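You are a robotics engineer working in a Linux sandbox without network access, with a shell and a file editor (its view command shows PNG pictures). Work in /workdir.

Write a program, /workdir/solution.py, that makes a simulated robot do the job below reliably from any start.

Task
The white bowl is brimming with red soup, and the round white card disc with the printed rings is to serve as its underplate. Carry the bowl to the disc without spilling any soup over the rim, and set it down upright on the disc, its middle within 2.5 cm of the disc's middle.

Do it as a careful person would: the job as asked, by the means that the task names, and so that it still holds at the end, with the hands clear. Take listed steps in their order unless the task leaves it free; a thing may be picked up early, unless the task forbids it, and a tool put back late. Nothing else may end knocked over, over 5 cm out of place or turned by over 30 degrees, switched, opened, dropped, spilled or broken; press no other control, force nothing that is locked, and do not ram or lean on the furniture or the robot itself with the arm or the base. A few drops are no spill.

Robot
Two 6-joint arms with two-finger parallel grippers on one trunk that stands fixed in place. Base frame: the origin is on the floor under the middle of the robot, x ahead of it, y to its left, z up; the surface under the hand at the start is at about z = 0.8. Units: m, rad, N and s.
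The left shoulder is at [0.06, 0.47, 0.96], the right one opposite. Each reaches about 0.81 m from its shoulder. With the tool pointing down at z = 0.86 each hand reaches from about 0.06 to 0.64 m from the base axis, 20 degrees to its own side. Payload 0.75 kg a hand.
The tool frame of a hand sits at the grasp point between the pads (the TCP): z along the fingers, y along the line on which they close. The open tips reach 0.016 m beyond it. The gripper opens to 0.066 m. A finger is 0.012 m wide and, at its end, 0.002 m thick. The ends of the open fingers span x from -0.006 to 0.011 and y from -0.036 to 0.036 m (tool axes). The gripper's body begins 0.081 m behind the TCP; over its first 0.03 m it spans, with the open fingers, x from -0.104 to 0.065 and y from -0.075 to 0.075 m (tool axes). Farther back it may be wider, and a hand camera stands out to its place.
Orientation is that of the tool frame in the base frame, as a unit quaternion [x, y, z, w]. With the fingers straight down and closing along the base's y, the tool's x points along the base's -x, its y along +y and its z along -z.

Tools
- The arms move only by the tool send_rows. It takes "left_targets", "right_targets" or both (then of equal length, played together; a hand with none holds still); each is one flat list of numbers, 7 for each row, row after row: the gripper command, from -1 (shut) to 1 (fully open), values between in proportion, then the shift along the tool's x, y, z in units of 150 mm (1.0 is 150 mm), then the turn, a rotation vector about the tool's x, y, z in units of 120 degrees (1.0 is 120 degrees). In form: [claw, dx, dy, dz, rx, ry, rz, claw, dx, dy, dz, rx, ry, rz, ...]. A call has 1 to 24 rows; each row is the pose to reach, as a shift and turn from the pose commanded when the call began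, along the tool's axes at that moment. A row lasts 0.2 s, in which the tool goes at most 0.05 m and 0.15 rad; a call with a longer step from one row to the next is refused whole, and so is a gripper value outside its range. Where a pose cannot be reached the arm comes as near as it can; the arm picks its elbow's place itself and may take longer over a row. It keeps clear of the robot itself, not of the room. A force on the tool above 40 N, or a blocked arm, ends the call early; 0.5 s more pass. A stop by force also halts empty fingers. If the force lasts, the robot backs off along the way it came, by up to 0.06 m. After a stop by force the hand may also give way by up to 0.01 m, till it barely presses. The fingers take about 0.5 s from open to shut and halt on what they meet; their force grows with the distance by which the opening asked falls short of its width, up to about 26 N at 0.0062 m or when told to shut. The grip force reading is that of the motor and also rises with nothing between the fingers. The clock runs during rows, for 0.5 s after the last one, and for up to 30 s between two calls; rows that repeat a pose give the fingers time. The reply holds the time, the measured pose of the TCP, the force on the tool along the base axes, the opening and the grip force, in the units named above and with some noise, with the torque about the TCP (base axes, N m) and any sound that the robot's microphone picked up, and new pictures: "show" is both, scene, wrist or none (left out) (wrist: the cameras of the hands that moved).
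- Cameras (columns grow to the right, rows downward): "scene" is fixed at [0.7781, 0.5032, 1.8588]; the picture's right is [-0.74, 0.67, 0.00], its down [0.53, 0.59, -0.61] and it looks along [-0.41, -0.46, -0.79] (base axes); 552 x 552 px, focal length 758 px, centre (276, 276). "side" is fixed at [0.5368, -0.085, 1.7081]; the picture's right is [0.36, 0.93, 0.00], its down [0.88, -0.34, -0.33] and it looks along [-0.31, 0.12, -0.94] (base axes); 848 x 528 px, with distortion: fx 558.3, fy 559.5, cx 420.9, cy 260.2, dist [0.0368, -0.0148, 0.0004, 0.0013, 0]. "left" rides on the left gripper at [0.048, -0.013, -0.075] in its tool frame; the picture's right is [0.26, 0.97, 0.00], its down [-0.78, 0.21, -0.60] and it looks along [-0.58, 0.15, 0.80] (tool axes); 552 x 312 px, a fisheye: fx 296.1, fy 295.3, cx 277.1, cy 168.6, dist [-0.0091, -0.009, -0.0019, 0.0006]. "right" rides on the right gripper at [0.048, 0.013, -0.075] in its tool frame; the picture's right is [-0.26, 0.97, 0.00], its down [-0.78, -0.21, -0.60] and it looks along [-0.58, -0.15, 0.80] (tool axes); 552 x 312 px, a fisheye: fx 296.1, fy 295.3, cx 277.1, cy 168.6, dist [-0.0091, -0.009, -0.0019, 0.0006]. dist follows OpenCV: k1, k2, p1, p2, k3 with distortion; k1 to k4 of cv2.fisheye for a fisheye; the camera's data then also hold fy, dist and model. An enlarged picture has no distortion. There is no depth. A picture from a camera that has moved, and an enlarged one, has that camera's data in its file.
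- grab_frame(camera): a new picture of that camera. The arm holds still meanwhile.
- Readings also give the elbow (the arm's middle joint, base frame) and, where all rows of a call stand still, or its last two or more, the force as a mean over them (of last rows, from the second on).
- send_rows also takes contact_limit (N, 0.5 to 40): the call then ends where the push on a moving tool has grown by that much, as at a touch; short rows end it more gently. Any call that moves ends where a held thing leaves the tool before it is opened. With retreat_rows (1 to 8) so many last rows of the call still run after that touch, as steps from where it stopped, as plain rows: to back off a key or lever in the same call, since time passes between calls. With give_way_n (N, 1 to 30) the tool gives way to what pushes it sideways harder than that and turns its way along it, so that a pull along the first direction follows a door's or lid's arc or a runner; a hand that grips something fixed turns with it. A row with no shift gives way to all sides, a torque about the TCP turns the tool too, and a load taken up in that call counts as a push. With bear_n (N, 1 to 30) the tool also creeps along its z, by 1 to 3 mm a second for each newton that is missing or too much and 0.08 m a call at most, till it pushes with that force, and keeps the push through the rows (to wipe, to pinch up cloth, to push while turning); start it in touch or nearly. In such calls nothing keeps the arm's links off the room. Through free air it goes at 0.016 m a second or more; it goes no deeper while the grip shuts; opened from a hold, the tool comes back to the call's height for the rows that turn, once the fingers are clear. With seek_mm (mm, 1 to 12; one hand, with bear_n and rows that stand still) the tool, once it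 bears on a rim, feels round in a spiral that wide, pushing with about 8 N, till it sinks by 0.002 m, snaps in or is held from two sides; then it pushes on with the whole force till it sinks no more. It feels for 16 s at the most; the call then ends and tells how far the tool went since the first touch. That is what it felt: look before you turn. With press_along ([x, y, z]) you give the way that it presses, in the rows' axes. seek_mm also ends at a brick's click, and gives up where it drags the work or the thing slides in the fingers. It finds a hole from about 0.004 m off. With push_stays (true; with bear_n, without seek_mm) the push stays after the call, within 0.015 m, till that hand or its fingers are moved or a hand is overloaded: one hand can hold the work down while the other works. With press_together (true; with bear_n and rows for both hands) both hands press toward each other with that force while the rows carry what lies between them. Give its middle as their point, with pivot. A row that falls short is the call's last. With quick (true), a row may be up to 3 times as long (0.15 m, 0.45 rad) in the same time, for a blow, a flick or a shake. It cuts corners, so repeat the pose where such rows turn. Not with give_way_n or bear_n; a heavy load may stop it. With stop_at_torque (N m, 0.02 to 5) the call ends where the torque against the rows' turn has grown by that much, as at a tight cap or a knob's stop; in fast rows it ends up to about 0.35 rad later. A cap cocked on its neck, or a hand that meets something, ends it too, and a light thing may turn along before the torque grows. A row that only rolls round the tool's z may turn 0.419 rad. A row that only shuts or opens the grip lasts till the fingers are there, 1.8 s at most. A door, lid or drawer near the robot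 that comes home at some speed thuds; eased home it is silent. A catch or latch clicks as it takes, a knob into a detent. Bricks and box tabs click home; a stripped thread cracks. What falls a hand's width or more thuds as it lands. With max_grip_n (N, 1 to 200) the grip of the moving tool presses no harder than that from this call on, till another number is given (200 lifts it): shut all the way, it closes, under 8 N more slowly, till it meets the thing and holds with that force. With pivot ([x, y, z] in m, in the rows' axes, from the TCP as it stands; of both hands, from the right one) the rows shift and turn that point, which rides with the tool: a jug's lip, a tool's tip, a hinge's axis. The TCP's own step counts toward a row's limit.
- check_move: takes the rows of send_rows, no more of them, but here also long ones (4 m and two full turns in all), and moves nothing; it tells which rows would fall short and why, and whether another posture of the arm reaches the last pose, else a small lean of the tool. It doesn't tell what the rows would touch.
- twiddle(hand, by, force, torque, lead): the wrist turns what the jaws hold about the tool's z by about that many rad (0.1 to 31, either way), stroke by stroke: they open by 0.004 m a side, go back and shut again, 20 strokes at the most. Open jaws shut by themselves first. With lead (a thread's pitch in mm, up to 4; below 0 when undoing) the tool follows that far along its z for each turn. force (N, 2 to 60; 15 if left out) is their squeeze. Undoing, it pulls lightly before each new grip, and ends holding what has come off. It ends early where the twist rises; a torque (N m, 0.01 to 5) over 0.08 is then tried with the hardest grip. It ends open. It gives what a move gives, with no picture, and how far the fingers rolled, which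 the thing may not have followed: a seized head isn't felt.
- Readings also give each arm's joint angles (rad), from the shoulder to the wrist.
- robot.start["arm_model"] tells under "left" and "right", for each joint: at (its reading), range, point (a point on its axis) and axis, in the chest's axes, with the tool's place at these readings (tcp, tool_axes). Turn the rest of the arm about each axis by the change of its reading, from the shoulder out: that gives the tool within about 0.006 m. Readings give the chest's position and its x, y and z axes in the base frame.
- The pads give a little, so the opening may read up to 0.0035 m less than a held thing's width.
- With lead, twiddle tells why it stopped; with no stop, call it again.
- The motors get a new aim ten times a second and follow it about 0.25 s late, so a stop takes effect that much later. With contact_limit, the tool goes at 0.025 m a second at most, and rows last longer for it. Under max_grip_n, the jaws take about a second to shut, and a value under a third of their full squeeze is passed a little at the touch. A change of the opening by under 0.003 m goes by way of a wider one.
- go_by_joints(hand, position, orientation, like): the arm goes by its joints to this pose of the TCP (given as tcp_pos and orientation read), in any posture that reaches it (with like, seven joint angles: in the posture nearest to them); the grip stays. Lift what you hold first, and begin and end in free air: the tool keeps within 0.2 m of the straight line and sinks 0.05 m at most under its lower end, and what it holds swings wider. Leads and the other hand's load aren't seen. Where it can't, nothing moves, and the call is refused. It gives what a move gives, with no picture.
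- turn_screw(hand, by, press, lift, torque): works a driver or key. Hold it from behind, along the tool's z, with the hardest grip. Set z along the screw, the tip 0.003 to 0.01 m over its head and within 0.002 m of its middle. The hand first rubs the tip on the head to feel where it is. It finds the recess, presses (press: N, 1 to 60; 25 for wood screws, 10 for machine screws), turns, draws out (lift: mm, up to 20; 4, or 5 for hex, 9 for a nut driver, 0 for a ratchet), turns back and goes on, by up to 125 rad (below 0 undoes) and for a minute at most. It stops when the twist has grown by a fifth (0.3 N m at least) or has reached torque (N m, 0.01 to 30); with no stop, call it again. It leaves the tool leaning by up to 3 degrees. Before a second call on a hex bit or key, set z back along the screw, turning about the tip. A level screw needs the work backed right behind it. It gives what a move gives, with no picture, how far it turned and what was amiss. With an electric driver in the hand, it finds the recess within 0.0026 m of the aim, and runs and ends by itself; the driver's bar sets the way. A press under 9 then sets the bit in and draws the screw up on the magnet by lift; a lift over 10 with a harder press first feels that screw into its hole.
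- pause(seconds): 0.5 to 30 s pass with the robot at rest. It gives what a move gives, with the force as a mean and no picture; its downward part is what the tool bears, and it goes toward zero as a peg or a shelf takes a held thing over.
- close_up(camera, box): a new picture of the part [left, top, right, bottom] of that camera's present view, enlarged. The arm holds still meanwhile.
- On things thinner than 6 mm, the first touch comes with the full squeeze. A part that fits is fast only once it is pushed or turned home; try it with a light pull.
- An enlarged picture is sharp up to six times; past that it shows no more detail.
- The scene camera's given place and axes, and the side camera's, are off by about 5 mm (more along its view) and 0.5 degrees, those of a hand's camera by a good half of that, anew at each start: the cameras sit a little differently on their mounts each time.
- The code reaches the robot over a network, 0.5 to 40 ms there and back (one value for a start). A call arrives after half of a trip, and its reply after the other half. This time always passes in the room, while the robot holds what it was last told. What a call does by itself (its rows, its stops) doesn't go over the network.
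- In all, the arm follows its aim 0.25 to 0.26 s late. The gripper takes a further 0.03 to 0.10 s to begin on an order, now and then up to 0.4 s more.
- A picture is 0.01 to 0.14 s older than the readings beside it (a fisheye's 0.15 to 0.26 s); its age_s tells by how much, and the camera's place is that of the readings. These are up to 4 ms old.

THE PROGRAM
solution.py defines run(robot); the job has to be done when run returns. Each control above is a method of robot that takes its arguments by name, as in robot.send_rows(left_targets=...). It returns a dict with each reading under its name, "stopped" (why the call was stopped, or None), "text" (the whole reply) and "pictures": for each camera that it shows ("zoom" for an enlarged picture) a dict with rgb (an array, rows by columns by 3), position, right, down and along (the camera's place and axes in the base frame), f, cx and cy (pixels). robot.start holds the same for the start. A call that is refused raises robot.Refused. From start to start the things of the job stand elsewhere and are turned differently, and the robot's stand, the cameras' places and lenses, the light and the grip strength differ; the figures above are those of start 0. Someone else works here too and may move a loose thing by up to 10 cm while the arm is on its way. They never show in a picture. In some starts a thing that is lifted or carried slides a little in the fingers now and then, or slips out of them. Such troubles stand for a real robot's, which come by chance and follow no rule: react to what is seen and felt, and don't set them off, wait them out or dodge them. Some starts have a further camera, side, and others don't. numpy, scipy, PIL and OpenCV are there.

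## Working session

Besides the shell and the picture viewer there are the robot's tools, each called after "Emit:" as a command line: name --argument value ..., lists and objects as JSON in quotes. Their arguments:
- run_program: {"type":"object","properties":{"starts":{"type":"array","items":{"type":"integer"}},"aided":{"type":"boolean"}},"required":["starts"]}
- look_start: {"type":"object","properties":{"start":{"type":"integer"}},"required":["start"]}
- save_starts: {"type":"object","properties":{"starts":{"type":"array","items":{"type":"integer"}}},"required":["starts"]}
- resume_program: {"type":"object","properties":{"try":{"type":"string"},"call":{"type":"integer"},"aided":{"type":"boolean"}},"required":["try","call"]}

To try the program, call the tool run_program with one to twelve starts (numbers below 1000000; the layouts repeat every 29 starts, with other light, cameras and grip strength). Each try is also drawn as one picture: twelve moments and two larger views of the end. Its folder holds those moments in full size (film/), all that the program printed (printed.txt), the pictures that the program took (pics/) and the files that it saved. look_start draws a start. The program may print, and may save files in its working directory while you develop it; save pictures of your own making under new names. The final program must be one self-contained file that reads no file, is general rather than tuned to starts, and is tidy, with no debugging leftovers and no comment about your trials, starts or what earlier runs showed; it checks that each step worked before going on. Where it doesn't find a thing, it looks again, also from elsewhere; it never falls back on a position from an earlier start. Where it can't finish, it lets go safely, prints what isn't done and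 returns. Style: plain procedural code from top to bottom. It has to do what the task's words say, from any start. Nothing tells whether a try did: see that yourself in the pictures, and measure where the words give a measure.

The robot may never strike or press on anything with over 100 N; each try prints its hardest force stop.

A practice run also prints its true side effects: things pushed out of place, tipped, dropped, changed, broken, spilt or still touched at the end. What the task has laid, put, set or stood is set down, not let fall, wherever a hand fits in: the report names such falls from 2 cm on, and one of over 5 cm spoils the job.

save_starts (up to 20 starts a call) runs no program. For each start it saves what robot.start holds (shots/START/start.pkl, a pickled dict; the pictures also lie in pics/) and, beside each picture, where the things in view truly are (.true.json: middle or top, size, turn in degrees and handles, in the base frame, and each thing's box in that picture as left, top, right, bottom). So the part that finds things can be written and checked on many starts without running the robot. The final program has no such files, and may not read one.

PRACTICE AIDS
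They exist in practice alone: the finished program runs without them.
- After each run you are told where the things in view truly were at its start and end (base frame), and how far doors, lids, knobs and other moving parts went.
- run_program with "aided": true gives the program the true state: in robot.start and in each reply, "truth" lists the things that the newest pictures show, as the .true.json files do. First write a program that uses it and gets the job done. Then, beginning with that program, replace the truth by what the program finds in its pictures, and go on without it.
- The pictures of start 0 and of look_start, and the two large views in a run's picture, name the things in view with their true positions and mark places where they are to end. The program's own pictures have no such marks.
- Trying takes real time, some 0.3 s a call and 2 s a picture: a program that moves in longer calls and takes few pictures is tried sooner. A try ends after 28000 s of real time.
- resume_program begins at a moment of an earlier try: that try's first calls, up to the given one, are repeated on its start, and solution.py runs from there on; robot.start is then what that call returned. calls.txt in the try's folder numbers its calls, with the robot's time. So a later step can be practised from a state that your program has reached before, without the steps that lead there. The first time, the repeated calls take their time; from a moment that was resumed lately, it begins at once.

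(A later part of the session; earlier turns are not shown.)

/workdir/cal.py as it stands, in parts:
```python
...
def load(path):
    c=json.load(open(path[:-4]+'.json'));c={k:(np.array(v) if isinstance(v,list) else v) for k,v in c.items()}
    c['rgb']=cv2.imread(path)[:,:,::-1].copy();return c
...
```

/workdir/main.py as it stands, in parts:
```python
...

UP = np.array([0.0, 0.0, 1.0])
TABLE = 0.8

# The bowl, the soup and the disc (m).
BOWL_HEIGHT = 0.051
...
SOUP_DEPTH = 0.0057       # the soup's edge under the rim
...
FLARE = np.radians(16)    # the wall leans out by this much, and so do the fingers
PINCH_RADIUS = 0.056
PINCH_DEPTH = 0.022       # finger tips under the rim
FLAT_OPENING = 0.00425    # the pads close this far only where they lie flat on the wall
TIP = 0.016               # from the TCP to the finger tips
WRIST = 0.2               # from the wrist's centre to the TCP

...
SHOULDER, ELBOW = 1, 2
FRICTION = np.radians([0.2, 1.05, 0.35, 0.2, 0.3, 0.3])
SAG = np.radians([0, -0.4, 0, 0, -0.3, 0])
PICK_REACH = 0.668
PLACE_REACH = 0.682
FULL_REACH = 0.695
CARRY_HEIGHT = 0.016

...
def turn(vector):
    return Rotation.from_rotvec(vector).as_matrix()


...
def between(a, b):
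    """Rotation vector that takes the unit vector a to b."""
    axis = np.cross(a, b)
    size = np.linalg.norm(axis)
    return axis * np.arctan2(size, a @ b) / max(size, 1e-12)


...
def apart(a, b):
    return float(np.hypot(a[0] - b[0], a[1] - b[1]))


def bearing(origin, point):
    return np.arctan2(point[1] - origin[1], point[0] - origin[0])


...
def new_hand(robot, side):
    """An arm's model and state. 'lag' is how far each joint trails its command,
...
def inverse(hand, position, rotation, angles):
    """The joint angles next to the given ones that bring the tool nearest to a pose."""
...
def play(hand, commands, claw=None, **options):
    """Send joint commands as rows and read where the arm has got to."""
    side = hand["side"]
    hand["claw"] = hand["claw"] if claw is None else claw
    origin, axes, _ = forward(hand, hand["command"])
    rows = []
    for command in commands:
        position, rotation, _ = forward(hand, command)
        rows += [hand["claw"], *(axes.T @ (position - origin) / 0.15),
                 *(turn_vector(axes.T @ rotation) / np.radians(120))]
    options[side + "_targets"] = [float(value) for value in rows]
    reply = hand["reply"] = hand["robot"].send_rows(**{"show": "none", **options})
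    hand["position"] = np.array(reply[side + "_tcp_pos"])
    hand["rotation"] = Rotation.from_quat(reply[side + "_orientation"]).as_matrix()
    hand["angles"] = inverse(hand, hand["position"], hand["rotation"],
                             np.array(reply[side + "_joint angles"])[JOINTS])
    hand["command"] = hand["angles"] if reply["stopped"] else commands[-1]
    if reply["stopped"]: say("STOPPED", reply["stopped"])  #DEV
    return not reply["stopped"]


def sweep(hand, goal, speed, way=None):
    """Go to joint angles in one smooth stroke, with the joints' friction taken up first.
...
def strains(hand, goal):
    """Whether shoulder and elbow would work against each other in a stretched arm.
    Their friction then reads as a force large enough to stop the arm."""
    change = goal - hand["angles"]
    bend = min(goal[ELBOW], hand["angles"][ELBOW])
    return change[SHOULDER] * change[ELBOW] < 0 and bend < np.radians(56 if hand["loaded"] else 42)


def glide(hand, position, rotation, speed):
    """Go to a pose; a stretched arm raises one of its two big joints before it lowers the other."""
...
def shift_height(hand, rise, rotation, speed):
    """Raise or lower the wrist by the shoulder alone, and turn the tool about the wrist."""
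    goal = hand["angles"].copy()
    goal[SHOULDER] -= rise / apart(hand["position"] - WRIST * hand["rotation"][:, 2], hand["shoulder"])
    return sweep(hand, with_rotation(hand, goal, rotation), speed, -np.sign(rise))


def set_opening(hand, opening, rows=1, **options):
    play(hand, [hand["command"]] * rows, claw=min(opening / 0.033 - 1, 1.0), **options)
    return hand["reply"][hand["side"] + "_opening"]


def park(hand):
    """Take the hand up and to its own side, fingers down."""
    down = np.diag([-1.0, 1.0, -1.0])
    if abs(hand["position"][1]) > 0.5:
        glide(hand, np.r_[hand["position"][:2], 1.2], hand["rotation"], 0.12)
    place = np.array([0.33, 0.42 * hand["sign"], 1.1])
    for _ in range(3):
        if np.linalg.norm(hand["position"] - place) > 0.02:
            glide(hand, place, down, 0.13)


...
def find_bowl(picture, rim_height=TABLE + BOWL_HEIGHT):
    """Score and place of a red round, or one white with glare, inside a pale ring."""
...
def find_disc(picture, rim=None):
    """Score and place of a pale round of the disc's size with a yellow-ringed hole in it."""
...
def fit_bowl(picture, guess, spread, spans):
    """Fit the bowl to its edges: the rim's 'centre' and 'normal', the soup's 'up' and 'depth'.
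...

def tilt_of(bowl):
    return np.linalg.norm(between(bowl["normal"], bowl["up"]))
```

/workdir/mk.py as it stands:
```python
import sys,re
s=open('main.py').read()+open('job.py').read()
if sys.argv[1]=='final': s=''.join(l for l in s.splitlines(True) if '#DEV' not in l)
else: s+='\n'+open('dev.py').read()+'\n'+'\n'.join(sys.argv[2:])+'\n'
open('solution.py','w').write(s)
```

```bash
cd /workdir && for s in 10 2; do grep -E "^standing" runs/020_start$s/log.txt | sed 's/.*\] \[/[/' | tr '\n' ' '; echo; done; python3 - <<'EOF'
import pickle
s=pickle.load(open('shots/16/start.pkl','rb'))
print([k for k in s]); print(list(s['pictures']))
EOF
tail -32 runs/013_start10/log.txt | tail -9 | cut -c1-200; tail -12 runs/013_start6/log.txt | cut -c1-200
```

```text
[(67, 62), (67, 62)] [(54, 55), (54, 55)] [(31, 46)] [(32, 47)] [(29, 49)] [(51, 45)] [(40, 47)] [(42, 35)] [(33, 48)] [(56, 51), (56, 51)] [(41, 43)] [(47, 45)] [(37, 46)] [(57, 55), (57, 55)] [(37, 40)] [(44, 40)] [(39, 42)] [(58, 46), (58, 46)] [(41, 45)] [(52, 41), (52, 40)] 
[(52, 66), (55, 66)] [(52, 63), (52, 63)] [(45, 52), (45, 52)] [(36, 52), (36, 52)] [(45, 47)] [(35, 46), (38, 45)] [(55, 56), (55, 56)] [(45, 51), (44, 51)] [(47, 45)] [(34, 52), (34, 52)] [(53, 54), (53, 54)] [(41, 50), (41, 50)] [(52, 45), (51, 45)] [(38, 54), (38, 54)] [(54, 45), (54, 45)] [(43, 48), (43, 48)] [(55, 44), (55, 44)] [(43, 52), (43, 52)] [(55, 39), (55, 39)] 
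['stopped', 'text', 'clock', 'left_tcp_pos', 'left_orientation', 'left_contact_force', 'left_ft_torque', 'left_opening', 'left_finger_force', 'left_joint angles', 'left_elbow', 'right_tcp_pos', 'right_orientation', 'right_contact_force', 'right_ft_torque', 'right_opening', 'right_finger_force', 'right_joint angles', 'right_elbow', 'chest position', 'chest axes', 'pictures', 'arm_model']
['scene', 'right', 'left', 'side']
carry t85 z861.9 el41 lag [-0.4 0.9 -0.9] F5/2 op3.7/22 | n 37 38 tilt [-0.1 -0.5] d5.3 c [ 8. 54. 10.6] [ 0.8 16.2] cz864.6 up [-3.8 5.9] | [553 0 848] 1 -172.0
lower t88 z851.5 el42 lag [-0.6 0.4 -0.6] F22/-2 op3.7/22 | n 44 30 tilt [-0. 0.3] d5.3 c [ 7.5 54.1 10.9] [ 0.4 16.2] cz853.1 up [-3.5 5.6] | [552 -2 836] 1 -172.0
lower t91 z848.2 el41 lag [-0.7 0.6 -1. ] F34/-4 op3.7/22 | n 44 31 tilt [-0. 0.6] d5.3 c [ 7.4 53.9 11.1] [ 0.3 15.9] cz849.5 up [-3.6 5.2] | [552 -2 833] 2 -172.0
lower t94 z847.2 el41 lag [-0.5 0.7 -1.1] F13/-1 op3.7/22 | n 37 30 tilt [ 0. -0.1] d5.3 c [ 7.7 53.7 10.7] [ 0.3 16.2] cz849.3 up [-3.4 5.6] | [554 0 832] 1 -172.0
lower t97 z842.8 el41 lag [-0.7 0.8 -1.1] F7/0 op3.7/22 | n 40 30 tilt [0.2 0.1] d5.3 c [ 7.6 53.9 10.7] [ 0.4 16.3] cz844.8 up [-3.4 5.6] | [554 0 828] 1 -172.0
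lower t100 z841.4 el42 lag [-0.4 0.6 -0.8] F6/3 op3.7/22 | n 36 30 tilt [ 0.3 -0.4] d5.3 c [ 7.3 54.1 10.8] [ 0.6 15.9] cz843.8 up [-3.6 5.5] | [556 1 827] 0 -172.0
lower t102 z840.9 el41 lag [-0.4 1. -0.9] F32/-1 op3.7/22 | n 35 31 tilt [ 0. -1.] d5.3 c [ 8.1 54.3 10.1] [ 0.6 15.5] cz844.0 up [-3.6 5.6] | [556 1 827] 0 -172.0
lower t105 z840.9 el41 lag [ 0. 0.7 -0.9] F18/4 op3.7/22 | n 33 29 tilt [-0.1 -1.1] d5.3 c [ 7.5 54. 10.8] [ 0.4 15.5] cz843.7 up [-3.6 5.3] | [557 2 827] 1 -172.0
open t108 z840.5 el41 lag [-0. 0.7 -0.5] F6/4 op12.0/0 | [558 3 827] 0 -172.0
carry t56 z861.0 el100 lag [-2.4 0.1 -0.4] F20/-9 op3.7/30 | n 35 37 tilt [-0. 0.4] d5.2 c [ 3.6 -53.3 12.2] [ 0.1 -16.6] cz865.8 up [-1.7 -0.4] | [390 45 840] 0 63.0
carry t60 z863.8 el102 lag [-2.5 0.3 -0.3] F19/-10 op3.7/30 | n 35 40 tilt [-0. 0.5] d5.2 c [ 3.6 -53.1 12.4] [ 0.1 -16.6] cz868.3 up [-1.7 -0.5] | [418 75 842] 0 67.0
carry t64 z864.8 el102 lag [-2.3 0.2 -0.3] F19/-9 op3.7/30 | n 35 42 tilt [-0.1 0.2] d5.2 c [ 3.5 -53.3 12.2] [ 0.3 -16.4] cz869.5 up [-2. -0.6] | [446 109 843] 0 72.0
carry t67 z863.7 el103 lag [ 0. 0.1 -0.5] F2/1 op3.7/30 | n 35 43 tilt [0.3 0.1] d5.2 c [ 3.6 -53.2 12.3] [ 0.4 -16.4] cz868.2 up [-1.9 -0.7] | [471 139 842] 0 76.0
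carry t71 z862.8 el102 lag [ 0.1 -0.5 -0.1] F14/-3 op3.7/30 | n 36 40 tilt [ 0. -0.] d5.2 c [ 3.7 -53.4 12.6] [ 0.6 -16.6] cz866.9 up [-1.8 -1.2] | [499 172 841] 0 81.0
lower t74 z856.9 el102 lag [ 0.1 -0. -0.6] F5/2 op3.7/30 | n 37 41 tilt [ 0. -0.] d5.2 c [ 3.8 -53.6 12.8] [ 0.6 -16.4] cz860.7 up [-1.9 -1.2] | [500 172 835] 0 81.0
lower t77 z854.2 el102 lag [ 0.2 -0. -0.5] F2/2 op3.7/30 | n 37 40 tilt [0. 0.] d5.2 c [ 4. -54. 12.5] [ 0.7 -16.5] cz858.6 up [-2. -1.3] | [501 172 832] 0 81.0
lower t80 z851.1 el102 lag [ 0.2 -0.1 -0.5] F3/2 op3.7/30 | n 37 40 tilt [0.1 0. ] d5.2 c [ 4. -53.7 12.7] [ 0.7 -16.6] cz855.2 up [-1.9 -1.3] | [502 172 829] 0 81.0
lower t82 z848.9 el102 lag [ 0.3 -0. -0.5] F8/4 op3.7/30 | n 36 41 tilt [0. 0.3] d5.2 c [ 3.8 -53.5 12.4] [ 0.6 -16.3] cz853.3 up [-2. -1.2] | [503 171 827] 0 81.0
lower t85 z848.5 el102 lag [ 0.6 -0. -0.5] F14/6 op3.7/30 | n 35 41 tilt [0.1 0.5] d5.2 c [ 3.7 -53.3 12.2] [ 0.5 -16.3] cz853.4 up [-1.9 -0.9] | [504 170 827] 1 81.0
lower t88 z848.4 el102 lag [ 1. 0.1 -1. ] F15/9 op3.7/30 | n 35 42 tilt [0. 0.6] d5.2 c [ 4. -53.5 12. ] [ 0.6 -16.1] cz853.5 up [-2. -0.9] | [504 170 827] 1 81.0
open t93 z848.3 el102 lag [ 0.9 0. -0.5] F1/1 op11.4/0 | [506 169 827] 0 81.0
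```

```bash
cd /workdir && cp job.py job_old.py && cp main.py main_old.py && python3 - <<'EOF'
s=open('main.py').read()
s=s.replace('''PINCH_DEPTH = 0.022       # finger tips under the rim
FLAT_OPENING = 0.00425    # the pads close this far only where they lie flat on the wall
''','''PINCH_DEPTH = 0.022       # finger tips under the rim
LEAN = np.radians(9)      # at the first touch the fingers stand this much steeper than the wall
PAD = np.array([0.003, 0.0, 0.005])   # from the TCP to the middle of the pads' hold, in tool axes
''')
s=s.replace('''UP = np.array([0.0, 0.0, 1.0])
''','''UP = np.array([0.0, 0.0, 1.0])
FINGERS_DOWN = np.diag([-1.0, 1.0, -1.0])
''')
s=s.replace('''    down = np.diag([-1.0, 1.0, -1.0])
''','').replace("glide(hand, place, down, 0.13)","glide(hand, place, FINGERS_DOWN, 0.13)")
s=s.replace('''    reply = hand["reply"] = hand["robot"].send_rows(**{"show": "none", **options})
''','''    try:
        reply = hand["reply"] = hand["robot"].send_rows(**{"show": "none", **options})
    except hand["robot"].Refused as refusal:
        print("A move was refused:", refusal)
        return False
''')
s=s.replace('''def tilt_of(bowl):
    return np.linalg.norm(between(bowl["normal"], bowl["up"]))

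''','')
s=s.replace("PICK_REACH = 0.668\nPLACE_REACH = 0.682\nFULL_REACH = 0.695\n","EASY_REACH = 0.62\nPICK_REACH = 0.668\nPLACE_REACH = 0.684\nFULL_REACH = 0.703\n")
open('main.py','w').write(s.rstrip('\n')+'\n\n\n')
EOF
cat > job.py <<'EOF'
# ---------------------------------------------------------------- keeping track

def look_round(robot, sights, held=None, lifted=0.0, also=()):
    """Note in 'sights' where each camera sees bowl and disc. A held bowl tells each camera's
    'shift' against the hand. Returns whether the disc was seen."""
    seen = False
    for camera in [name for name in ("scene", "side") if name in robot.start["pictures"]] + list(also):
        sight = sights.setdefault(camera, {"bowl": None, "disc": None, "shift": np.zeros(3)})
        picture = grab(robot, camera)
        score, rim = find_bowl(picture, TABLE + BOWL_HEIGHT + lifted)
        dev_bowl = (score, rim)  #DEV
        sight["bowl"] = rim = rim if score > 0.35 else None
        if held is not None:
            if rim is not None and apart(rim, held + sight["shift"]) < 0.03:
                sight["shift"] = rim - held
            rim = np.r_[(held + sight["shift"])[:2], TABLE + BOWL_HEIGHT + lifted]
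        score, disc = find_disc(picture, rim)
        report_look(robot, camera, dev_bowl, (score, disc), sight)  #DEV
        if score > 0.3:
            if any(other["disc"] is not None and apart(disc, other["disc"]) > (0.015 if other is sight else 0.04)
                   for other in sights.values()):
                forget(sights, "disc")
            sight["disc"], seen = disc, True
    return seen


def forget(sights, thing):
    for sight in sights.values():
        sight[thing] = None


def place_of(sights, thing):
    """Where the hand would find the thing, or None. Cameras whose shift is known go first."""
    known = [sight for sight in sights.values() if sight[thing] is not None]
    known = [sight for sight in known if sight["shift"].any()] or known
    return np.mean([sight[thing] - sight["shift"] for sight in known], 0) if known else None


def survey(hands, sights):
    """Find bowl and disc with the hands out of the way, and what is missing from other places.
    A disc that the bowl now covers counts as lying where it was last seen."""
    robot = hands[0]["robot"]
    for hand in hands:
        park(hand)
    forget(sights, "bowl")
    seen = look_round(robot, sights)
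    for ahead, hand in [(ahead, hand) for ahead in (0.32, 0.2, 0.42) for hand in hands]:
        bowl, disc = place_of(sights, "bowl"), place_of(sights, "disc")
        if bowl is not None and disc is not None and (seen or apart(bowl, disc) < 0.07):
            return bowl, disc
        glide(hand, np.array([ahead, 0.1 * hand["sign"], 1.1]), FINGERS_DOWN, 0.13)
        seen |= look_round(robot, sights, also=[hand["side"]])
        park(hand)
    return place_of(sights, "bowl"), place_of(sights, "disc") if seen else None


# ---------------------------------------------------------------- taking hold

def pinch_pose(hand, bowl, lean=0.0):
    """The tool's pose with a finger on either side of the wall, where it faces the hand's shoulder."""
    back = turn(UP * bearing(bowl["centre"], hand["shoulder"]))[:, 0]
    along = -np.cos(FLARE) * UP - np.sin(FLARE) * back
    closing = hand["sign"] * (np.cos(FLARE) * back - np.sin(FLARE) * UP)
    level = turn(between(UP, bowl["normal"]))
    wall = bowl["centre"] + level @ (PINCH_RADIUS * back + PINCH_DEPTH / 2 * along)
    rotation = level @ np.stack([np.cross(closing, along), closing, along], 1) @ turn([-hand["sign"] * lean, 0, 0])
    return wall - rotation @ PAD, rotation


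def look_at_standing(hand, bowl):
    """The standing bowl as the hand's camera sees it, or None if it is not near that place."""
    picture = grab(hand["robot"], hand["side"])
    score, place = find_bowl(picture, bowl["centre"][2])
    if score > 0.3 and apart(place, bowl["centre"]) > 0.05:
        return None
    guesses = [bowl, {**bowl, "centre": place}] if score > 0.3 else [bowl]
    fits = [fit_bowl(picture, guess, (0.02, 0.05, 0.01, 0.0002), (0.016, 0.008, 0.004, 0.002)) for guess in guesses]
    say("standing", round(score, 2), place.round(3), [f and (f["soup_points"], f["rim_points"]) for f in fits])  #DEV
    return best_fit(fits, 20)


def best_fit(fits, least):
    fits = [fit for fit in fits if fit and min(fit["soup_points"], fit["rim_points"]) >= least]
    return max(fits, key=lambda fit: fit["soup_points"] + fit["rim_points"], default=None)


def straddle(hand, place):
    """Bring the open fingers down over the wall, looking on the way. Returns the bowl, or None."""
    bowl = {"centre": place, "normal": UP, "up": UP, "depth": SOUP_DEPTH}
    set_opening(hand, 0.066)
    for height, speed, allowed in ((0.10, 0.13, 0.05), (0.045, 0.05, 0.015)):
        position, rotation = pinch_pose(hand, bowl)
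        if not glide(hand, position - height * rotation[:, 2], rotation, speed):
            return None
        expected, bowl = bowl["centre"], look_at_standing(hand, bowl)
        report("h%.0f" % (height * 1e3), hand, bowl)  #DEV
        if bowl is None or apart(expected, bowl["centre"]) > allowed:
            return None

    set_opening(hand, 0.032)
    lean = np.clip((PLACE_REACH - apart(bowl["centre"], hand["shoulder"])) / WRIST, 0, LEAN)
    for attempt in range(4):
        goal = inverse(hand, *pinch_pose(hand, bowl, lean), hand["angles"])
        if not sweep(hand, goal, 0.03):
            return None
        expected, bowl = bowl["centre"], look_at_standing(hand, bowl)
        report("down", hand, bowl)  #DEV
        if bowl is None or apart(expected, bowl["centre"]) > 0.01:
            return None
        position, rotation = pinch_pose(hand, bowl, lean)
        miss = np.abs(rotation.T @ (position - hand["position"]))
        if np.all(miss < np.array([0.003, 0.0018, 0.0025]) + 0.0005 * attempt):
            return bowl
    return None


def squeeze(hand, bowl):
    """Grip the wall without wrenching the bowl round: touch it lightly with the fingers steeper than
    the wall, which presses it to the table, then lay the pads on and tighten little by little."""
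    set_opening(hand, 0.016)
    set_opening(hand, 0, rows=2, max_grip_n=3)
    report("touch", hand, None, look=True)  #DEV
    rotation = pinch_pose(hand, bowl)[1]
    position = hand["position"] + (hand["rotation"] - rotation) @ PAD
    goal = inverse(hand, position, rotation, hand["angles"])
    if not sweep(hand, goal, 0.015):
        sweep(hand, goal, 0.015)
    report("laid", hand, None, look=True)  #DEV
    for force in (5, 7, 9, 12, 16, 200):
        set_opening(hand, 0, rows=2, max_grip_n=force)
    note_seat(hand, bowl)


def holds(hand):
    reply, side = hand["reply"], hand["side"]
    return 0.002 < reply[side + "_opening"] < 0.008 and reply[side + "_finger_force"] > 10


# ---------------------------------------------------------------- carrying

def note_seat(hand, bowl):
    """Note where the bowl sits in the hand."""
    hand["seat"] = hand["rotation"].T @ (bowl["centre"] - hand["position"])
    hand["seat_normal"] = hand["rotation"].T @ bowl["normal"]


def look_at_held(hand, bowl):
    """The held bowl once the soup lies still; where the picture fails, the bowl as last seen in the hand."""
    guess = {**bowl, "centre": hand["position"] + hand["rotation"] @ hand["seat"],
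             "normal": hand["rotation"] @ hand["seat_normal"]}
    fits = []
    for _ in range(3):
        play(hand, [hand["command"]] * 2)
        picture = grab(hand["robot"], hand["side"])
        fits.append(fit_bowl(picture, guess, (0.003, 0.02, 0.05, 1e-5), (0.012, 0.005, 0.002)))
        if best_fit(fits, 24):
            break
        fits.append(fit_bowl(picture, guess, (0.015, 0.08, 0.05, 1e-5), (0.02, 0.01, 0.005, 0.002)))
    if len(fits) > 1: say("refits", [f and (f["soup_points"], f["rim_points"]) for f in fits])  #DEV
    bowl = best_fit(fits, 24) or best_fit(fits, 14) or guess
    note_seat(hand, bowl)
    return bowl


def levelled(hand, bowl):
    """The tool's rotation that brings the rim level with the soup."""
    fix = between(bowl["normal"], bowl["up"])
    size = np.linalg.norm(fix)
    return turn(fix * np.clip(1 - np.radians(0.25) / max(size, 1e-9), 0, 0.85)) @ hand["rotation"]


def nudge(hand, bowl, rise, level=True):
    """Raise or lower the bowl a little, levelling it."""
    rotation = levelled(hand, bowl) if level else hand["rotation"]
    by_turn = ((rotation - hand["rotation"]) @ (hand["seat"] + WRIST * UP))[2]
    left = rise - by_turn
    shift_height(hand, left if left * rise > 0 else 1e-5 * np.sign(rise), rotation, 0.008)
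    return look_at_held(hand, bowl)


def carry_step(hand, bowl, goal):
    """Move the bowl a short way toward the goal, level and straight ahead of the wrist."""
    centre = bowl["centre"]
    share = 1 / np.ceil(apart(centre, goal) / 0.05)
    level = levelled(hand, bowl)
    while True:
        target = np.r_[(centre + share * (goal - centre))[:2], goal[2]]
        ahead = level @ (hand["seat"] + WRIST * UP)
        off_line = (bearing(hand["shoulder"], target) - bearing((0, 0), ahead) + np.pi) % (2 * np.pi) - np.pi
        yaw = turn(UP * np.clip(off_line, -0.17, 0.17))
        rotation = yaw @ level
        position = target - rotation @ hand["seat"]
        angles = inverse(hand, position, rotation, hand["angles"])
        if not strains(hand, angles) or abs(angles[ELBOW] - hand["angles"][ELBOW]) < np.radians(6) or share < 0.02:
            break
        share *= 0.8
    glide(hand, position, rotation, 0.025)
    return look_at_held(hand, {**bowl, "up": yaw @ bowl["up"]})


def handover_place(hand, other, bowl, disc):
    """Where to set the bowl down for the other hand, or None if this hand is to finish."""
    reach = apart(disc, hand["shoulder"])
    if reach < PLACE_REACH or apart(disc, other["shoulder"]) > reach - 0.015:
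        return None
    points = np.stack(np.meshgrid(np.arange(0.28, 0.5, 0.01), np.arange(-0.2, 0.2, 0.01)), -1).reshape(-1, 2)
    from_bowl, from_disc, giving, taking = (np.linalg.norm(points - place[:2], axis=1)
                                            for place in (bowl, disc, hand["shoulder"], other["shoulder"]))
    stretch = np.maximum(giving, taking)
    cost = from_bowl + from_disc + 0.7 * stretch
    cost += 10 * (np.maximum(stretch - EASY_REACH, 0) + np.maximum(0.13 - from_disc, 0))
    return points[cost.argmin()]


def within_reach(hand, place):
    shoulder = hand["shoulder"][:2]
    return shoulder + (place[:2] - shoulder) * min(1, FULL_REACH / apart(place, shoulder))


def carry(hand, other, bowl, floor, sights):
    """Lift the bowl and take it over the disc, or to the other hand, watching the disc on the way.
    'floor' is the rim's height while the bowl stands. It stops short where the grip gives."""
    first_seat, planned, stop = hand["seat"], None, None
    hand["loaded"] = True
    for _ in range(50):
        if not holds(hand) or np.linalg.norm((hand["seat"] - first_seat)[1:]) > 0.008:
            say("GRIP GAVE")  #DEV
            break
        height = bowl["centre"][2] - floor
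        if height < (CARRY_HEIGHT - 0.003 if planned is None else 0.007):
            bowl = nudge(hand, bowl, 0.004)
            report("lift", hand, bowl, True)  #DEV
            continue
        look_round(hand["robot"], sights, bowl["centre"], height)
        disc = place_of(sights, "disc")
        if planned is None or apart(disc, planned) > 0.02:
            planned, stop = disc, handover_place(hand, other, bowl["centre"], disc)
            say("plan", planned.round(3), stop)  #DEV
        goal = within_reach(hand, disc) if stop is None else stop
        if apart(bowl["centre"], goal) < (0.006 if stop is None else 0.015):
            break
        bowl = carry_step(hand, bowl, np.r_[goal, floor + CARRY_HEIGHT])
        report("carry", hand, bowl, True)  #DEV
    return bowl


def set_down(hand, bowl, floor):
    """Lower the bowl till it sinks no more."""
    stalls = 0
    for _ in range(20):
        height = bowl["centre"][2] - floor
        if not holds(hand) or stalls >= (2 if height < 0.008 else 3) or height < -0.015:
            break
        before = bowl["centre"][2]
        bowl = nudge(hand, bowl, -0.006 if height > 0.012 else -0.003, level=stalls == 0)
        report("lower", hand, bowl, True)  #DEV
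        stalls = stalls + 1 if before - bowl["centre"][2] < 0.001 else 0


def let_go(hand):
    """Ease the grip, open the fingers and draw them up out of the bowl."""
    if hand["claw"] == -1:
        for force in (14, 5):
            set_opening(hand, 0, max_grip_n=force)
        set_opening(hand, 0.012, rows=2)
        report("open", hand, None, True, look=True)  #DEV
        set_opening(hand, 0.030)
    hand["loaded"] = False
    hand["lag"] = np.array([SAG - FRICTION, SAG + FRICTION])
    shift_height(hand, 0.04, hand["rotation"], 0.03)
    shift_height(hand, 0.06, hand["rotation"], 0.08)


# ---------------------------------------------------------------- the job

def choose_hands(hands, bowl, disc):
    """The hand that is to take the bowl, then the other one."""
    def stretch(hand):
        pick = apart(bowl, hand["shoulder"])
        return 1 + pick if pick > PICK_REACH else max(pick + 0.015, apart(disc, hand["shoulder"]))
    return sorted(hands, key=stretch)


def move_bowl(hand, other, place, sights):
    """One go with one hand: take the bowl, carry it as far as goes well, set it down and let go."""
    bowl = straddle(hand, place)
    if bowl is not None:
        floor = bowl["centre"][2]
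        for sight in sights.values():
            if sight["bowl"] is not None and apart(sight["bowl"], bowl["centre"]) < 0.03:
                sight["shift"] = sight["bowl"] - bowl["centre"]
        squeeze(hand, bowl)
        bowl = look_at_held(hand, bowl)
        report("held", hand, bowl, True)  #DEV
        set_down(hand, carry(hand, other, bowl, floor, sights), floor)
    let_go(hand)


def run(robot):
    hands = [new_hand(robot, side) for side in ("left", "right")]
    sights = {}
    for goes_left in range(8, -1, -1):
        bowl, disc = survey(hands, sights)
        if bowl is None or disc is None:
            print("Not done: the", "bowl" if bowl is None else "disc", "is nowhere to be seen.")
            return
        miss = apart(bowl, disc)
        say("SURVEY", bowl.round(3), disc.round(3), "miss %.1f" % (miss * 1e3))  #DEV
        hand, other = choose_hands(hands, bowl, disc)
        reach = apart(bowl, hand["shoulder"])
        if miss < (0.015 if reach < PICK_REACH else 0.021):
            print(f"The bowl stands on the disc, about {miss * 1000:.0f} mm from its middle.")
            return
        if goes_left == 0 or reach > FULL_REACH + 0.01:
            break
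        move_bowl(hand, other, bowl, sights)
    print(f"Not done: the bowl stands {miss * 100:.1f} cm from the disc's middle.")
EOF
cat > dev.py <<'EOF'
import pickle
ZOOM = False
def say(*a): print(' '.join(' '.join(map(str,a)).split()),file=open('log.txt','a'))
def tru(r,name='bead bowl'): return next((t for t in r.get('truth',[]) if t['name']==name),None)
LAST={}
def grab(robot, camera):
    r=robot.grab_frame(camera=camera);LAST['r']=r
    return r["pictures"][camera]
def report_look(robot,camera,b,d,sight):
    s=['look',camera,'b%.2f'%b[0],(b[1][:2]*1e3).round().astype(int),'d%.2f'%d[0],(d[1][:2]*1e3).round().astype(int),'sh',(sight['shift'][:2]*1e3).round().astype(int)]
    for nm,x in(('bead bowl',b),('braiding disc',d)):
        t=tru(LAST['r'],nm)
        if t: s+=['e'+nm[1],((x[1]-t['centre'])[:2]*1e3).round().astype(int)]
    say(*s)
def report(tag, hand, bowl, zoom=False, look=False):
    r=hand['reply'];R=hand['rotation'];n=hand['side']
    if look and 'truth' in hand['robot'].start: grab(hand['robot'],n)
    t=tru(LAST.get('r',{}))
    s=['%-5s'%tag,n[0],'t%.0f'%r['clock'],'z%.1f'%(hand['position'][2]*1e3),'el%.0f'%np.degrees(hand['angles'][2]),'lag',np.degrees(hand['command']-hand['angles']).round(1)[[1,2,4]],'F%.0f'%(np.linalg.norm(r[n+'_contact_force'])),'op%.1f/%.0f'%(r[n+'_opening']*1e3,r[n+'_finger_force'])]
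    if bowl: s+=['| n',bowl['soup_points'],bowl['rim_points'],'tilt',np.degrees(R.T@(bowl['normal']-bowl['up'])).round(1)[:2],'c',(R.T@(bowl['centre']-hand['position'])*1e3).round(1),np.degrees(R.T@bowl['normal']).round(1)[:2],'at',(bowl['centre']*1e3).round().astype(int)]
    if t: s+=['|',np.round(np.array(t['centre'])*1e3).astype(int),t['tilt'],t['yaw']]
    say(*s)
    pickle.dump((tag,{k:v for k,v in r.items() if k not in('text','pictures','truth')},bowl and dict(bowl),{k:(v.copy() if isinstance(v,np.ndarray) else v) for k,v in hand.items() if k not in('robot','reply')},t),open('log.pkl','ab'))
EOF
cat > sm.py <<'EOF'
import pickle,sys,glob,re,numpy as np
def loadlog(d):
    f=open(d+'/log.pkl','rb');L=[]
    while True:
        try: L.append(pickle.load(f))
        except EOFError: return L
for d in sorted(sum([glob.glob('runs/%s*'%a) for a in sys.argv[1:]],[])):
    try: L=loadlog(d)
    except Exception as e: print(d,'nolog');continue
    txt=open(d+'/log.txt').read();o=[d[5:]];prev=None
    for tag,r,B,H,t in L:
        n=H['side']
        if t and prev and tag in('touch','laid','held'): o+=['%s%d/%.0f'%(tag[0],(t['yaw']-prev['yaw']+180)%360-180,1e3*np.linalg.norm(np.subtract(t['centre'],prev['centre'])))]
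        if tag=='held': o+=['[%s op%.1f/%.0f cx%.1f el%.0f]'%(n[0],r[n+'_opening']*1e3,r[n+'_finger_force'],H['seat'][0]*1e3,np.degrees(H['angles'][2]))]
        prev=t
    C=[x for x in L if x[0] in('held','lift','carry','lower')]
    if C:
        o+=['esttilt%.1f'%max(np.degrees(np.linalg.norm(x[2]['normal']-x[2]['up'])) for x in C),'Fmax%.0f'%max(np.linalg.norm(x[1][x[3]['side']+'_contact_force']) for x in C),'elmin%.0f'%min(np.degrees(x[3]['angles'][2]) for x in C),'nmin%d/%d'%(min(x[2]['soup_points'] for x in C),min(x[2]['rim_points'] for x in C))]
        T=[x[4] for x in C if x[4]];Z=[x[4]['centre'][2]*1e3-826 for x in C if x[4] and x[0]=='carry']
        if T: o+=['tilt%d'%max(t['tilt'] for t in T)]
        if Z: o+=['z%.0f..%.0f'%(min(Z),max(Z))]
    o+=['downs%d'%sum(x[0]=='down' for x in L)]
    for k in('STOPPED','refits','GRIP GAVE','plan'):
        if txt.count(k): o+=['%s*%d'%(k,txt.count(k))]
    o+=['miss',','.join(re.findall(r'miss (\S+)',txt))]
    p=open(d+'/printed.txt').read().strip()
    if 'stands on the disc' not in p or '\n' in p: o+=['!!',p[-300:]]
    print(*o)
EOF
python3 mk.py dev && python3 -c "exec(open('solution.py').read())"
```

```text
(no output)
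```

Emit:
run_program --starts '[1,16,17]' --aided true

```text
start 1: the program ran to its end; ended at 198 s after 186 calls; force stops 0; side effects: none; picture: runs/021_start1/film.png
truly, at the start (base frame, m): bead bowl middle [0.402, -0.252, 0.826], turned -108.0 degrees; braiding disc middle [0.446, 0.139, 0.801], turned 28.0 degrees; gift box lid middle [0.545, 0.305, 0.824], turned -86.0 degrees; gift box middle [0.545, 0.305, 0.815], turned -86.0 degrees; dip dish middle [0.655, 0.25, 0.815], turned -90.0 degrees; crimp tube packet middle [0.703, -0.018, 0.804], turned -90.0 degrees; tweezers middle [0.712, 0.107, 0.803], turned -90.0 degrees; tweezer leg middle [0.723, 0.109, 0.803], turned to -0.0 degrees (shut 0.0, open 8.0); copper wire reel middle [0.64, 0.335, 0.81], turned -90.0 degrees; head pin bag middle [0.731, 0.055, 0.803], turned -90.0 degrees; crimp bead packet middle [0.695, -0.096, 0.802], turned -90.0 degrees
truly, at the end (base frame, m): bead bowl middle [0.45, 0.139, 0.827], turned -74.0 degrees; braiding disc middle [0.447, 0.138, 0.801], turned 28.0 degrees; spray bottle trigger middle [0.342, 0.575, 1.025], turned to -0.0 degrees (shut 0.0, open 20.0); spray bottle middle [0.305, 0.575, 0.935], turned 180.0 degrees; sponge middle [0.415, 0.575, 0.816]; gift box lid middle [0.545, 0.305, 0.824], turned -86.0 degrees; silver bangle middle [0.545, 0.48, 0.804], turned -90.0 degrees; measuring jug middle [0.335, 0.72, 0.872], turned 110.0 degrees; gift box middle [0.545, 0.305, 0.815], turned -86.0 degrees; steel bench block middle [0.545, -0.52, 0.81], turned -85.0 degrees; chasing hammer middle [0.273, -0.747, 0.812], turned 88.0 degrees; order card middle [0.385, -0.685, 0.8], turned -87.0 degrees; rubber stamp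 middle [0.54, -0.63, 0.839], turned -10.0 degrees; resin pendant middle [0.613, 0.423, 0.803], turned -30.0 degrees; silver ring middle [0.615, 0.48, 0.803], turned -90.0 degrees; copper blank middle [0.615, -0.525, 0.801], turned -90.0 degrees
truly, parts that move: tweezer leg turns from 0 (shut) to 8 (open) degrees: -0 at the start, -0 to -0 on the way, -0 at the end; spray bottle trigger turns from 0 (shut) to 20 (open) degrees: -0 at the start, -0 to -0 on the way, -0 at the end; eye pin bag zip turns from 0 (shut) to 80 (open) degrees: -0 at the start, -0 to -0 on the way, -0 at the end; dark bracelet last link turns from 0 (shut) to 100 (open) degrees: -0 at the start, -0 to -0 on the way, -0 at the end; earring hook turns from 0 (shut) to 80 (open) degrees: 0 at the start, 0 to 0 on the way, 0 at the end; head pin bag zip turns from 0 (shut) to 80 (open) degrees: -0 at the start, -0 to -0 on the way, -0 at the end; amber bracelet first link turns from 0 (shut) to 100 (open) degrees: -0 at the start, -0 to -0 on the way, -0 at the end
The bowl stands on the disc, about 3 mm from its middle.

start 16: the program ran to its end; ended at 103 s after 89 calls; force stops 0; side effects: none; picture: runs/021_start16/film.png
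truly, at the start (base frame, m): bead bowl middle [0.487, -0.023, 0.826], turned -26.0 degrees; braiding disc middle [0.542, 0.008, 0.801], turned -177.0 degrees; gift box lid middle [0.595, 0.305, 0.824], turned -86.0 degrees; gift box middle [0.595, 0.305, 0.815], turned -86.0 degrees
truly, at the end (base frame, m): bead bowl middle [0.541, 0.005, 0.827], turned -25.0 degrees; braiding disc middle [0.538, 0.006, 0.801], turned -178.0 degrees; spray bottle middle [0.355, 0.575, 0.935], turned 180.0 degrees; measuring jug middle [0.385, 0.72, 0.872], turned 110.0 degrees; chasing hammer middle [0.323, -0.747, 0.812], turned 88.0 degrees; gift box lid middle [0.595, 0.305, 0.824], turned -86.0 degrees; silver bangle middle [0.595, 0.48, 0.804], turned -90.0 degrees; steel bench block middle [0.595, -0.52, 0.81], turned -85.0 degrees; gift box middle [0.595, 0.305, 0.815], turned -86.0 degrees; order card middle [0.435, -0.685, 0.8], turned -87.0 degrees; rubber stamp middle [0.59, -0.63, 0.839], turned -10.0 degrees; resin pendant middle [0.663, 0.423, 0.803], turned -30.0 degrees
truly, parts that move: spray bottle trigger turns from 0 (shut) to 20 (open) degrees: -0 at the start, -0 to -0 on the way, -0 at the end; tweezer leg turns from 0 (shut) to 8 (open) degrees: -0 at the start, -0 to -0 on the way, -0 at the end; head pin bag zip turns from 0 (shut) to 80 (open) degrees: -0 at the start, -0 to -0 on the way, -0 at the end
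The bowl stands on the disc, about 6 mm from its middle.

start 17: the program ran to its end; ended at 217 s after 187 calls; force stops 0; side effects: none; picture: runs/021_start17/film.png
truly, at the start (base frame, m): bead bowl middle [0.518, -0.089, 0.826], turned -76.0 degrees; braiding disc middle [0.629, 0.045, 0.801], turned -89.0 degrees
truly, at the end (base frame, m): bead bowl middle [0.626, 0.047, 0.827], turned -48.0 degrees; braiding disc middle [0.632, 0.043, 0.801], turned -89.0 degrees; spray bottle middle [0.355, 0.575, 0.935], turned -180.0 degrees; sponge middle [0.465, 0.575, 0.816]; gift box lid middle [0.595, 0.305, 0.824], turned -86.0 degrees; silver bangle middle [0.595, 0.48, 0.804], turned -90.0 degrees; gift box middle [0.595, 0.305, 0.815], turned -86.0 degrees; chasing hammer middle [0.323, -0.747, 0.812], turned 88.0 degrees; steel bench block middle [0.595, -0.52, 0.81], turned -85.0 degrees; order card middle [0.435, -0.685, 0.8], turned -87.0 degrees; resin pendant middle [0.663, 0.423, 0.803], turned -30.0 degrees; rubber stamp middle [0.59, -0.63, 0.839], turned -10.0 degrees; silver ring middle [0.665, 0.48, 0.803], turned -90.0 degrees
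truly, parts that move: dark bracelet fifth link turns from 0 (shut) to 100 (open) degrees: -0 at the start, -0 to -0 on the way, -0 at the end; dark bracelet fourth link turns from 0 (shut) to 100 (open) degrees: -0 at the start, -0 to -0 on the way, -0 at the end; earring hook turns from 0 (shut) to 80 (open) degrees: 0 at the start, 0 to 0 on the way, 0 at the end; dark bracelet ninth link turns from 0 (shut) to 100 (open) degrees: -0 at the start, -0 to -0 on the way, -0 at the end; dark bracelet eighth link turns from 0 (shut) to 100 (open) degrees: 0 at the start, 0 to 0 on the way, 0 at the end; dark bracelet seventh link turns from 0 (shut) to 100 (open) degrees: -0 at the start, -0 to -0 on the way, -0 at the end; eye pin bag zip turns from 0 (shut) to 80 (open) degrees: -0 at the start, -0 to -0 on the way, -0 at the end; dark bracelet last link turns from 0 (shut) to 100 (open) degrees: -0 at the start, -0 to -0 on the way, -0 at the end
The bowl stands on the disc, about 4 mm from its middle.
```

```bash
cd /workdir && python3 sm.py 021 && grep -E "^look|SURVEY|plan" runs/021_start17/log.txt | cut -c1-110 | tail -32; grep -E "^look|SURVEY|plan" runs/021_start16/log.txt | cut -c1-110
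```

```text
021_start1 t-1/1 l0/1 h-2/0 [r op3.6/24 cx-2.6 el130] t0/3 l-4/3 h-1/1 [l op4.5/24 cx6.3 el89] esttilt1.4 Fmax21 elmin88 nmin37/31 tilt2 z10..18 downs2 plan*2 miss 391.4,149.6,2.8
021_start16 t-5/2 l-1/2 h0/2 [l op3.5/34 cx5.9 el61] esttilt1.6 Fmax28 elmin53 nmin27/39 tilt2 z16..16 downs2 plan*1 miss 60.1,6.1
021_start17 t-2/1 l-2/1 h1/0 [r op3.6/33 cx1.3 el83] t1/1 l0/2 h0/1 [l op3.6/33 cx2.9 el73] esttilt1.4 Fmax30 elmin34 nmin33/27 tilt2 z9..15 downs2 STOPPED*2 plan*2 miss 172.3,169.0,3.8
look side b0.53 [517 -77] d0.94 [629 57] sh [0 0] ee [-1 12] er [ 0 12]
SURVEY [ 0.52 -0.078 0.851] [0.631 0.054 0.802] miss 172.3
look scene b0.81 [525 -81] d0.97 [632 50] sh [11 -1] ee [ 4 10] er [3 5]
look side b0.49 [518 -79] d0.94 [629 57] sh [4 1] ee [-3 12] er [ 0 12]
plan [0.623 0.054 0.802] [4.60000000e-01 1.66533454e-16]
look scene b0.81 [499 -44] d0.97 [632 50] sh [12 -2] ee [5 7] er [3 5]
look side b0.32 [490 -39] d0.94 [629 57] sh [4 1] ee [-4 12] er [ 0 12]
look scene b0.80 [472 -3] d0.97 [632 50] sh [12 -2] ee [5 7] er [3 5]
look side b0.19 [467 2] d0.94 [629 57] sh [4 1] ee [ 0 12] er [ 0 12]
look scene b0.85 [474 1] d0.95 [632 50] sh [12 -2] ee [5 8] er [3 5]
look side b0.25 [468 3] d0.94 [629 57] sh [4 1] ee [-1 10] er [ 0 12]
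SURVEY [0.461 0.003 0.851] [0.622 0.054 0.802] miss 169.0
look scene b0.47 [477 1] d0.97 [632 50] sh [8 9] ee [6 8] er [3 5]
look side b0.23 [471 1] d0.95 [629 57] sh [4 1] ee [0 8] er [ 0 12]
plan [0.625 0.049 0.802] None
look scene b0.54 [514 17] d0.97 [632 50] sh [8 8] ee [5 8] er [3 5]
look side b0.47 [508 18] d0.95 [629 57] sh [1 9] ee [-1 9] er [ 0 12]
look scene b0.55 [551 28] d0.96 [632 50] sh [7 8] ee [4 8] er [3 5]
look side b0.58 [547 30] d0.94 [629 57] sh [ 3 10] ee [ 0 10] er [ 0 12]
look scene b0.49 [570 36] d0.93 [633 51] sh [7 8] ee [5 8] er [4 6]
look side b0.58 [566 38] d0.95 [629 57] sh [ 3 10] ee [1 9] er [ 0 12]
look scene b0.50 [588 43] d0.85 [633 51] sh [7 8] ee [5 7] er [4 6]
look side b0.57 [584 45] d0.08 [ 599 -557] sh [ 4 10] ee [1 9] er [ -30 -602]
look scene b0.49 [605 48] d0.08 [657 104] sh [7 8] ee [5 8] er [28 59]
look side b0.63 [602 50] d0.08 [ 599 -557] sh [ 4 10] ee [ 2 10] er [ -30 -602]
look scene b0.48 [616 52] d0.07 [670 98] sh [6 8] ee [4 7] er [41 53]
look side b0.65 [612 54] d0.08 [ 599 -557] sh [ 3 10] ee [0 9] er [ -30 -602]
look scene b0.48 [626 56] d0.09 [ 255 -128] sh [6 9] ee [4 8] er [-374 -173]
look side b0.62 [622 58] d0.08 [ 599 -557] sh [ 2 11] ee [ 0 10] er [ -30 -602]
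look scene b0.86 [629 53] d0.02 [ 555 -548] sh [6 9] ee [3 6] er [ -77 -591]
look side b0.86 [626 58] d0.08 [ 599 -558] sh [ 2 11] ee [ 0 11] er [ -33 -601]
SURVEY [0.624 0.046 0.851] [0.627 0.044 0.802] miss 3.8
look scene b0.86 [486 -27] d0.56 [541 5] sh [0 0] ee [-1 -4] er [-1 -3]
look side b0.83 [490 -20] d0.09 [214 70] sh [0 0] ee [3 3] er [-328 62]
SURVEY [ 0.488 -0.023 0.851] [0.541 0.005 0.802] miss 60.1
look scene b0.75 [479 -28] d0.40 [535 5] sh [-1 -2] ee [-1 -3] er [-1 -2]
look side b0.40 [485 -22] d0.07 [212 -83] sh [4 4] ee [5 3] er [-324 -90]
plan [0.537 0.006 0.8 ] None
look scene b0.72 [506 -10] d0.09 [540 3] sh [-1 -1] ee [ 0 -3] er [ 4 -4]
look side b0.42 [510 -4] d0.07 [212 -83] sh [4 4] ee [4 3] er [-324 -90]
look scene b0.74 [536 4] d0.02 [182 281] sh [ 1 -2] ee [ 0 -4] er [-354 274]
look side b0.43 [539 10] d0.07 [212 -83] sh [3 4] ee [3 2] er [-324 -90]
look scene b0.84 [540 2] d0.03 [255 483] sh [ 1 -2] ee [-1 -3] er [-283 477]
look side b0.88 [544 8] d0.09 [214 70] sh [3 4] ee [3 3] er [-324 64]
SURVEY [0.54 0.004 0.849] [0.535 0.007 0.8 ] miss 6.1
```

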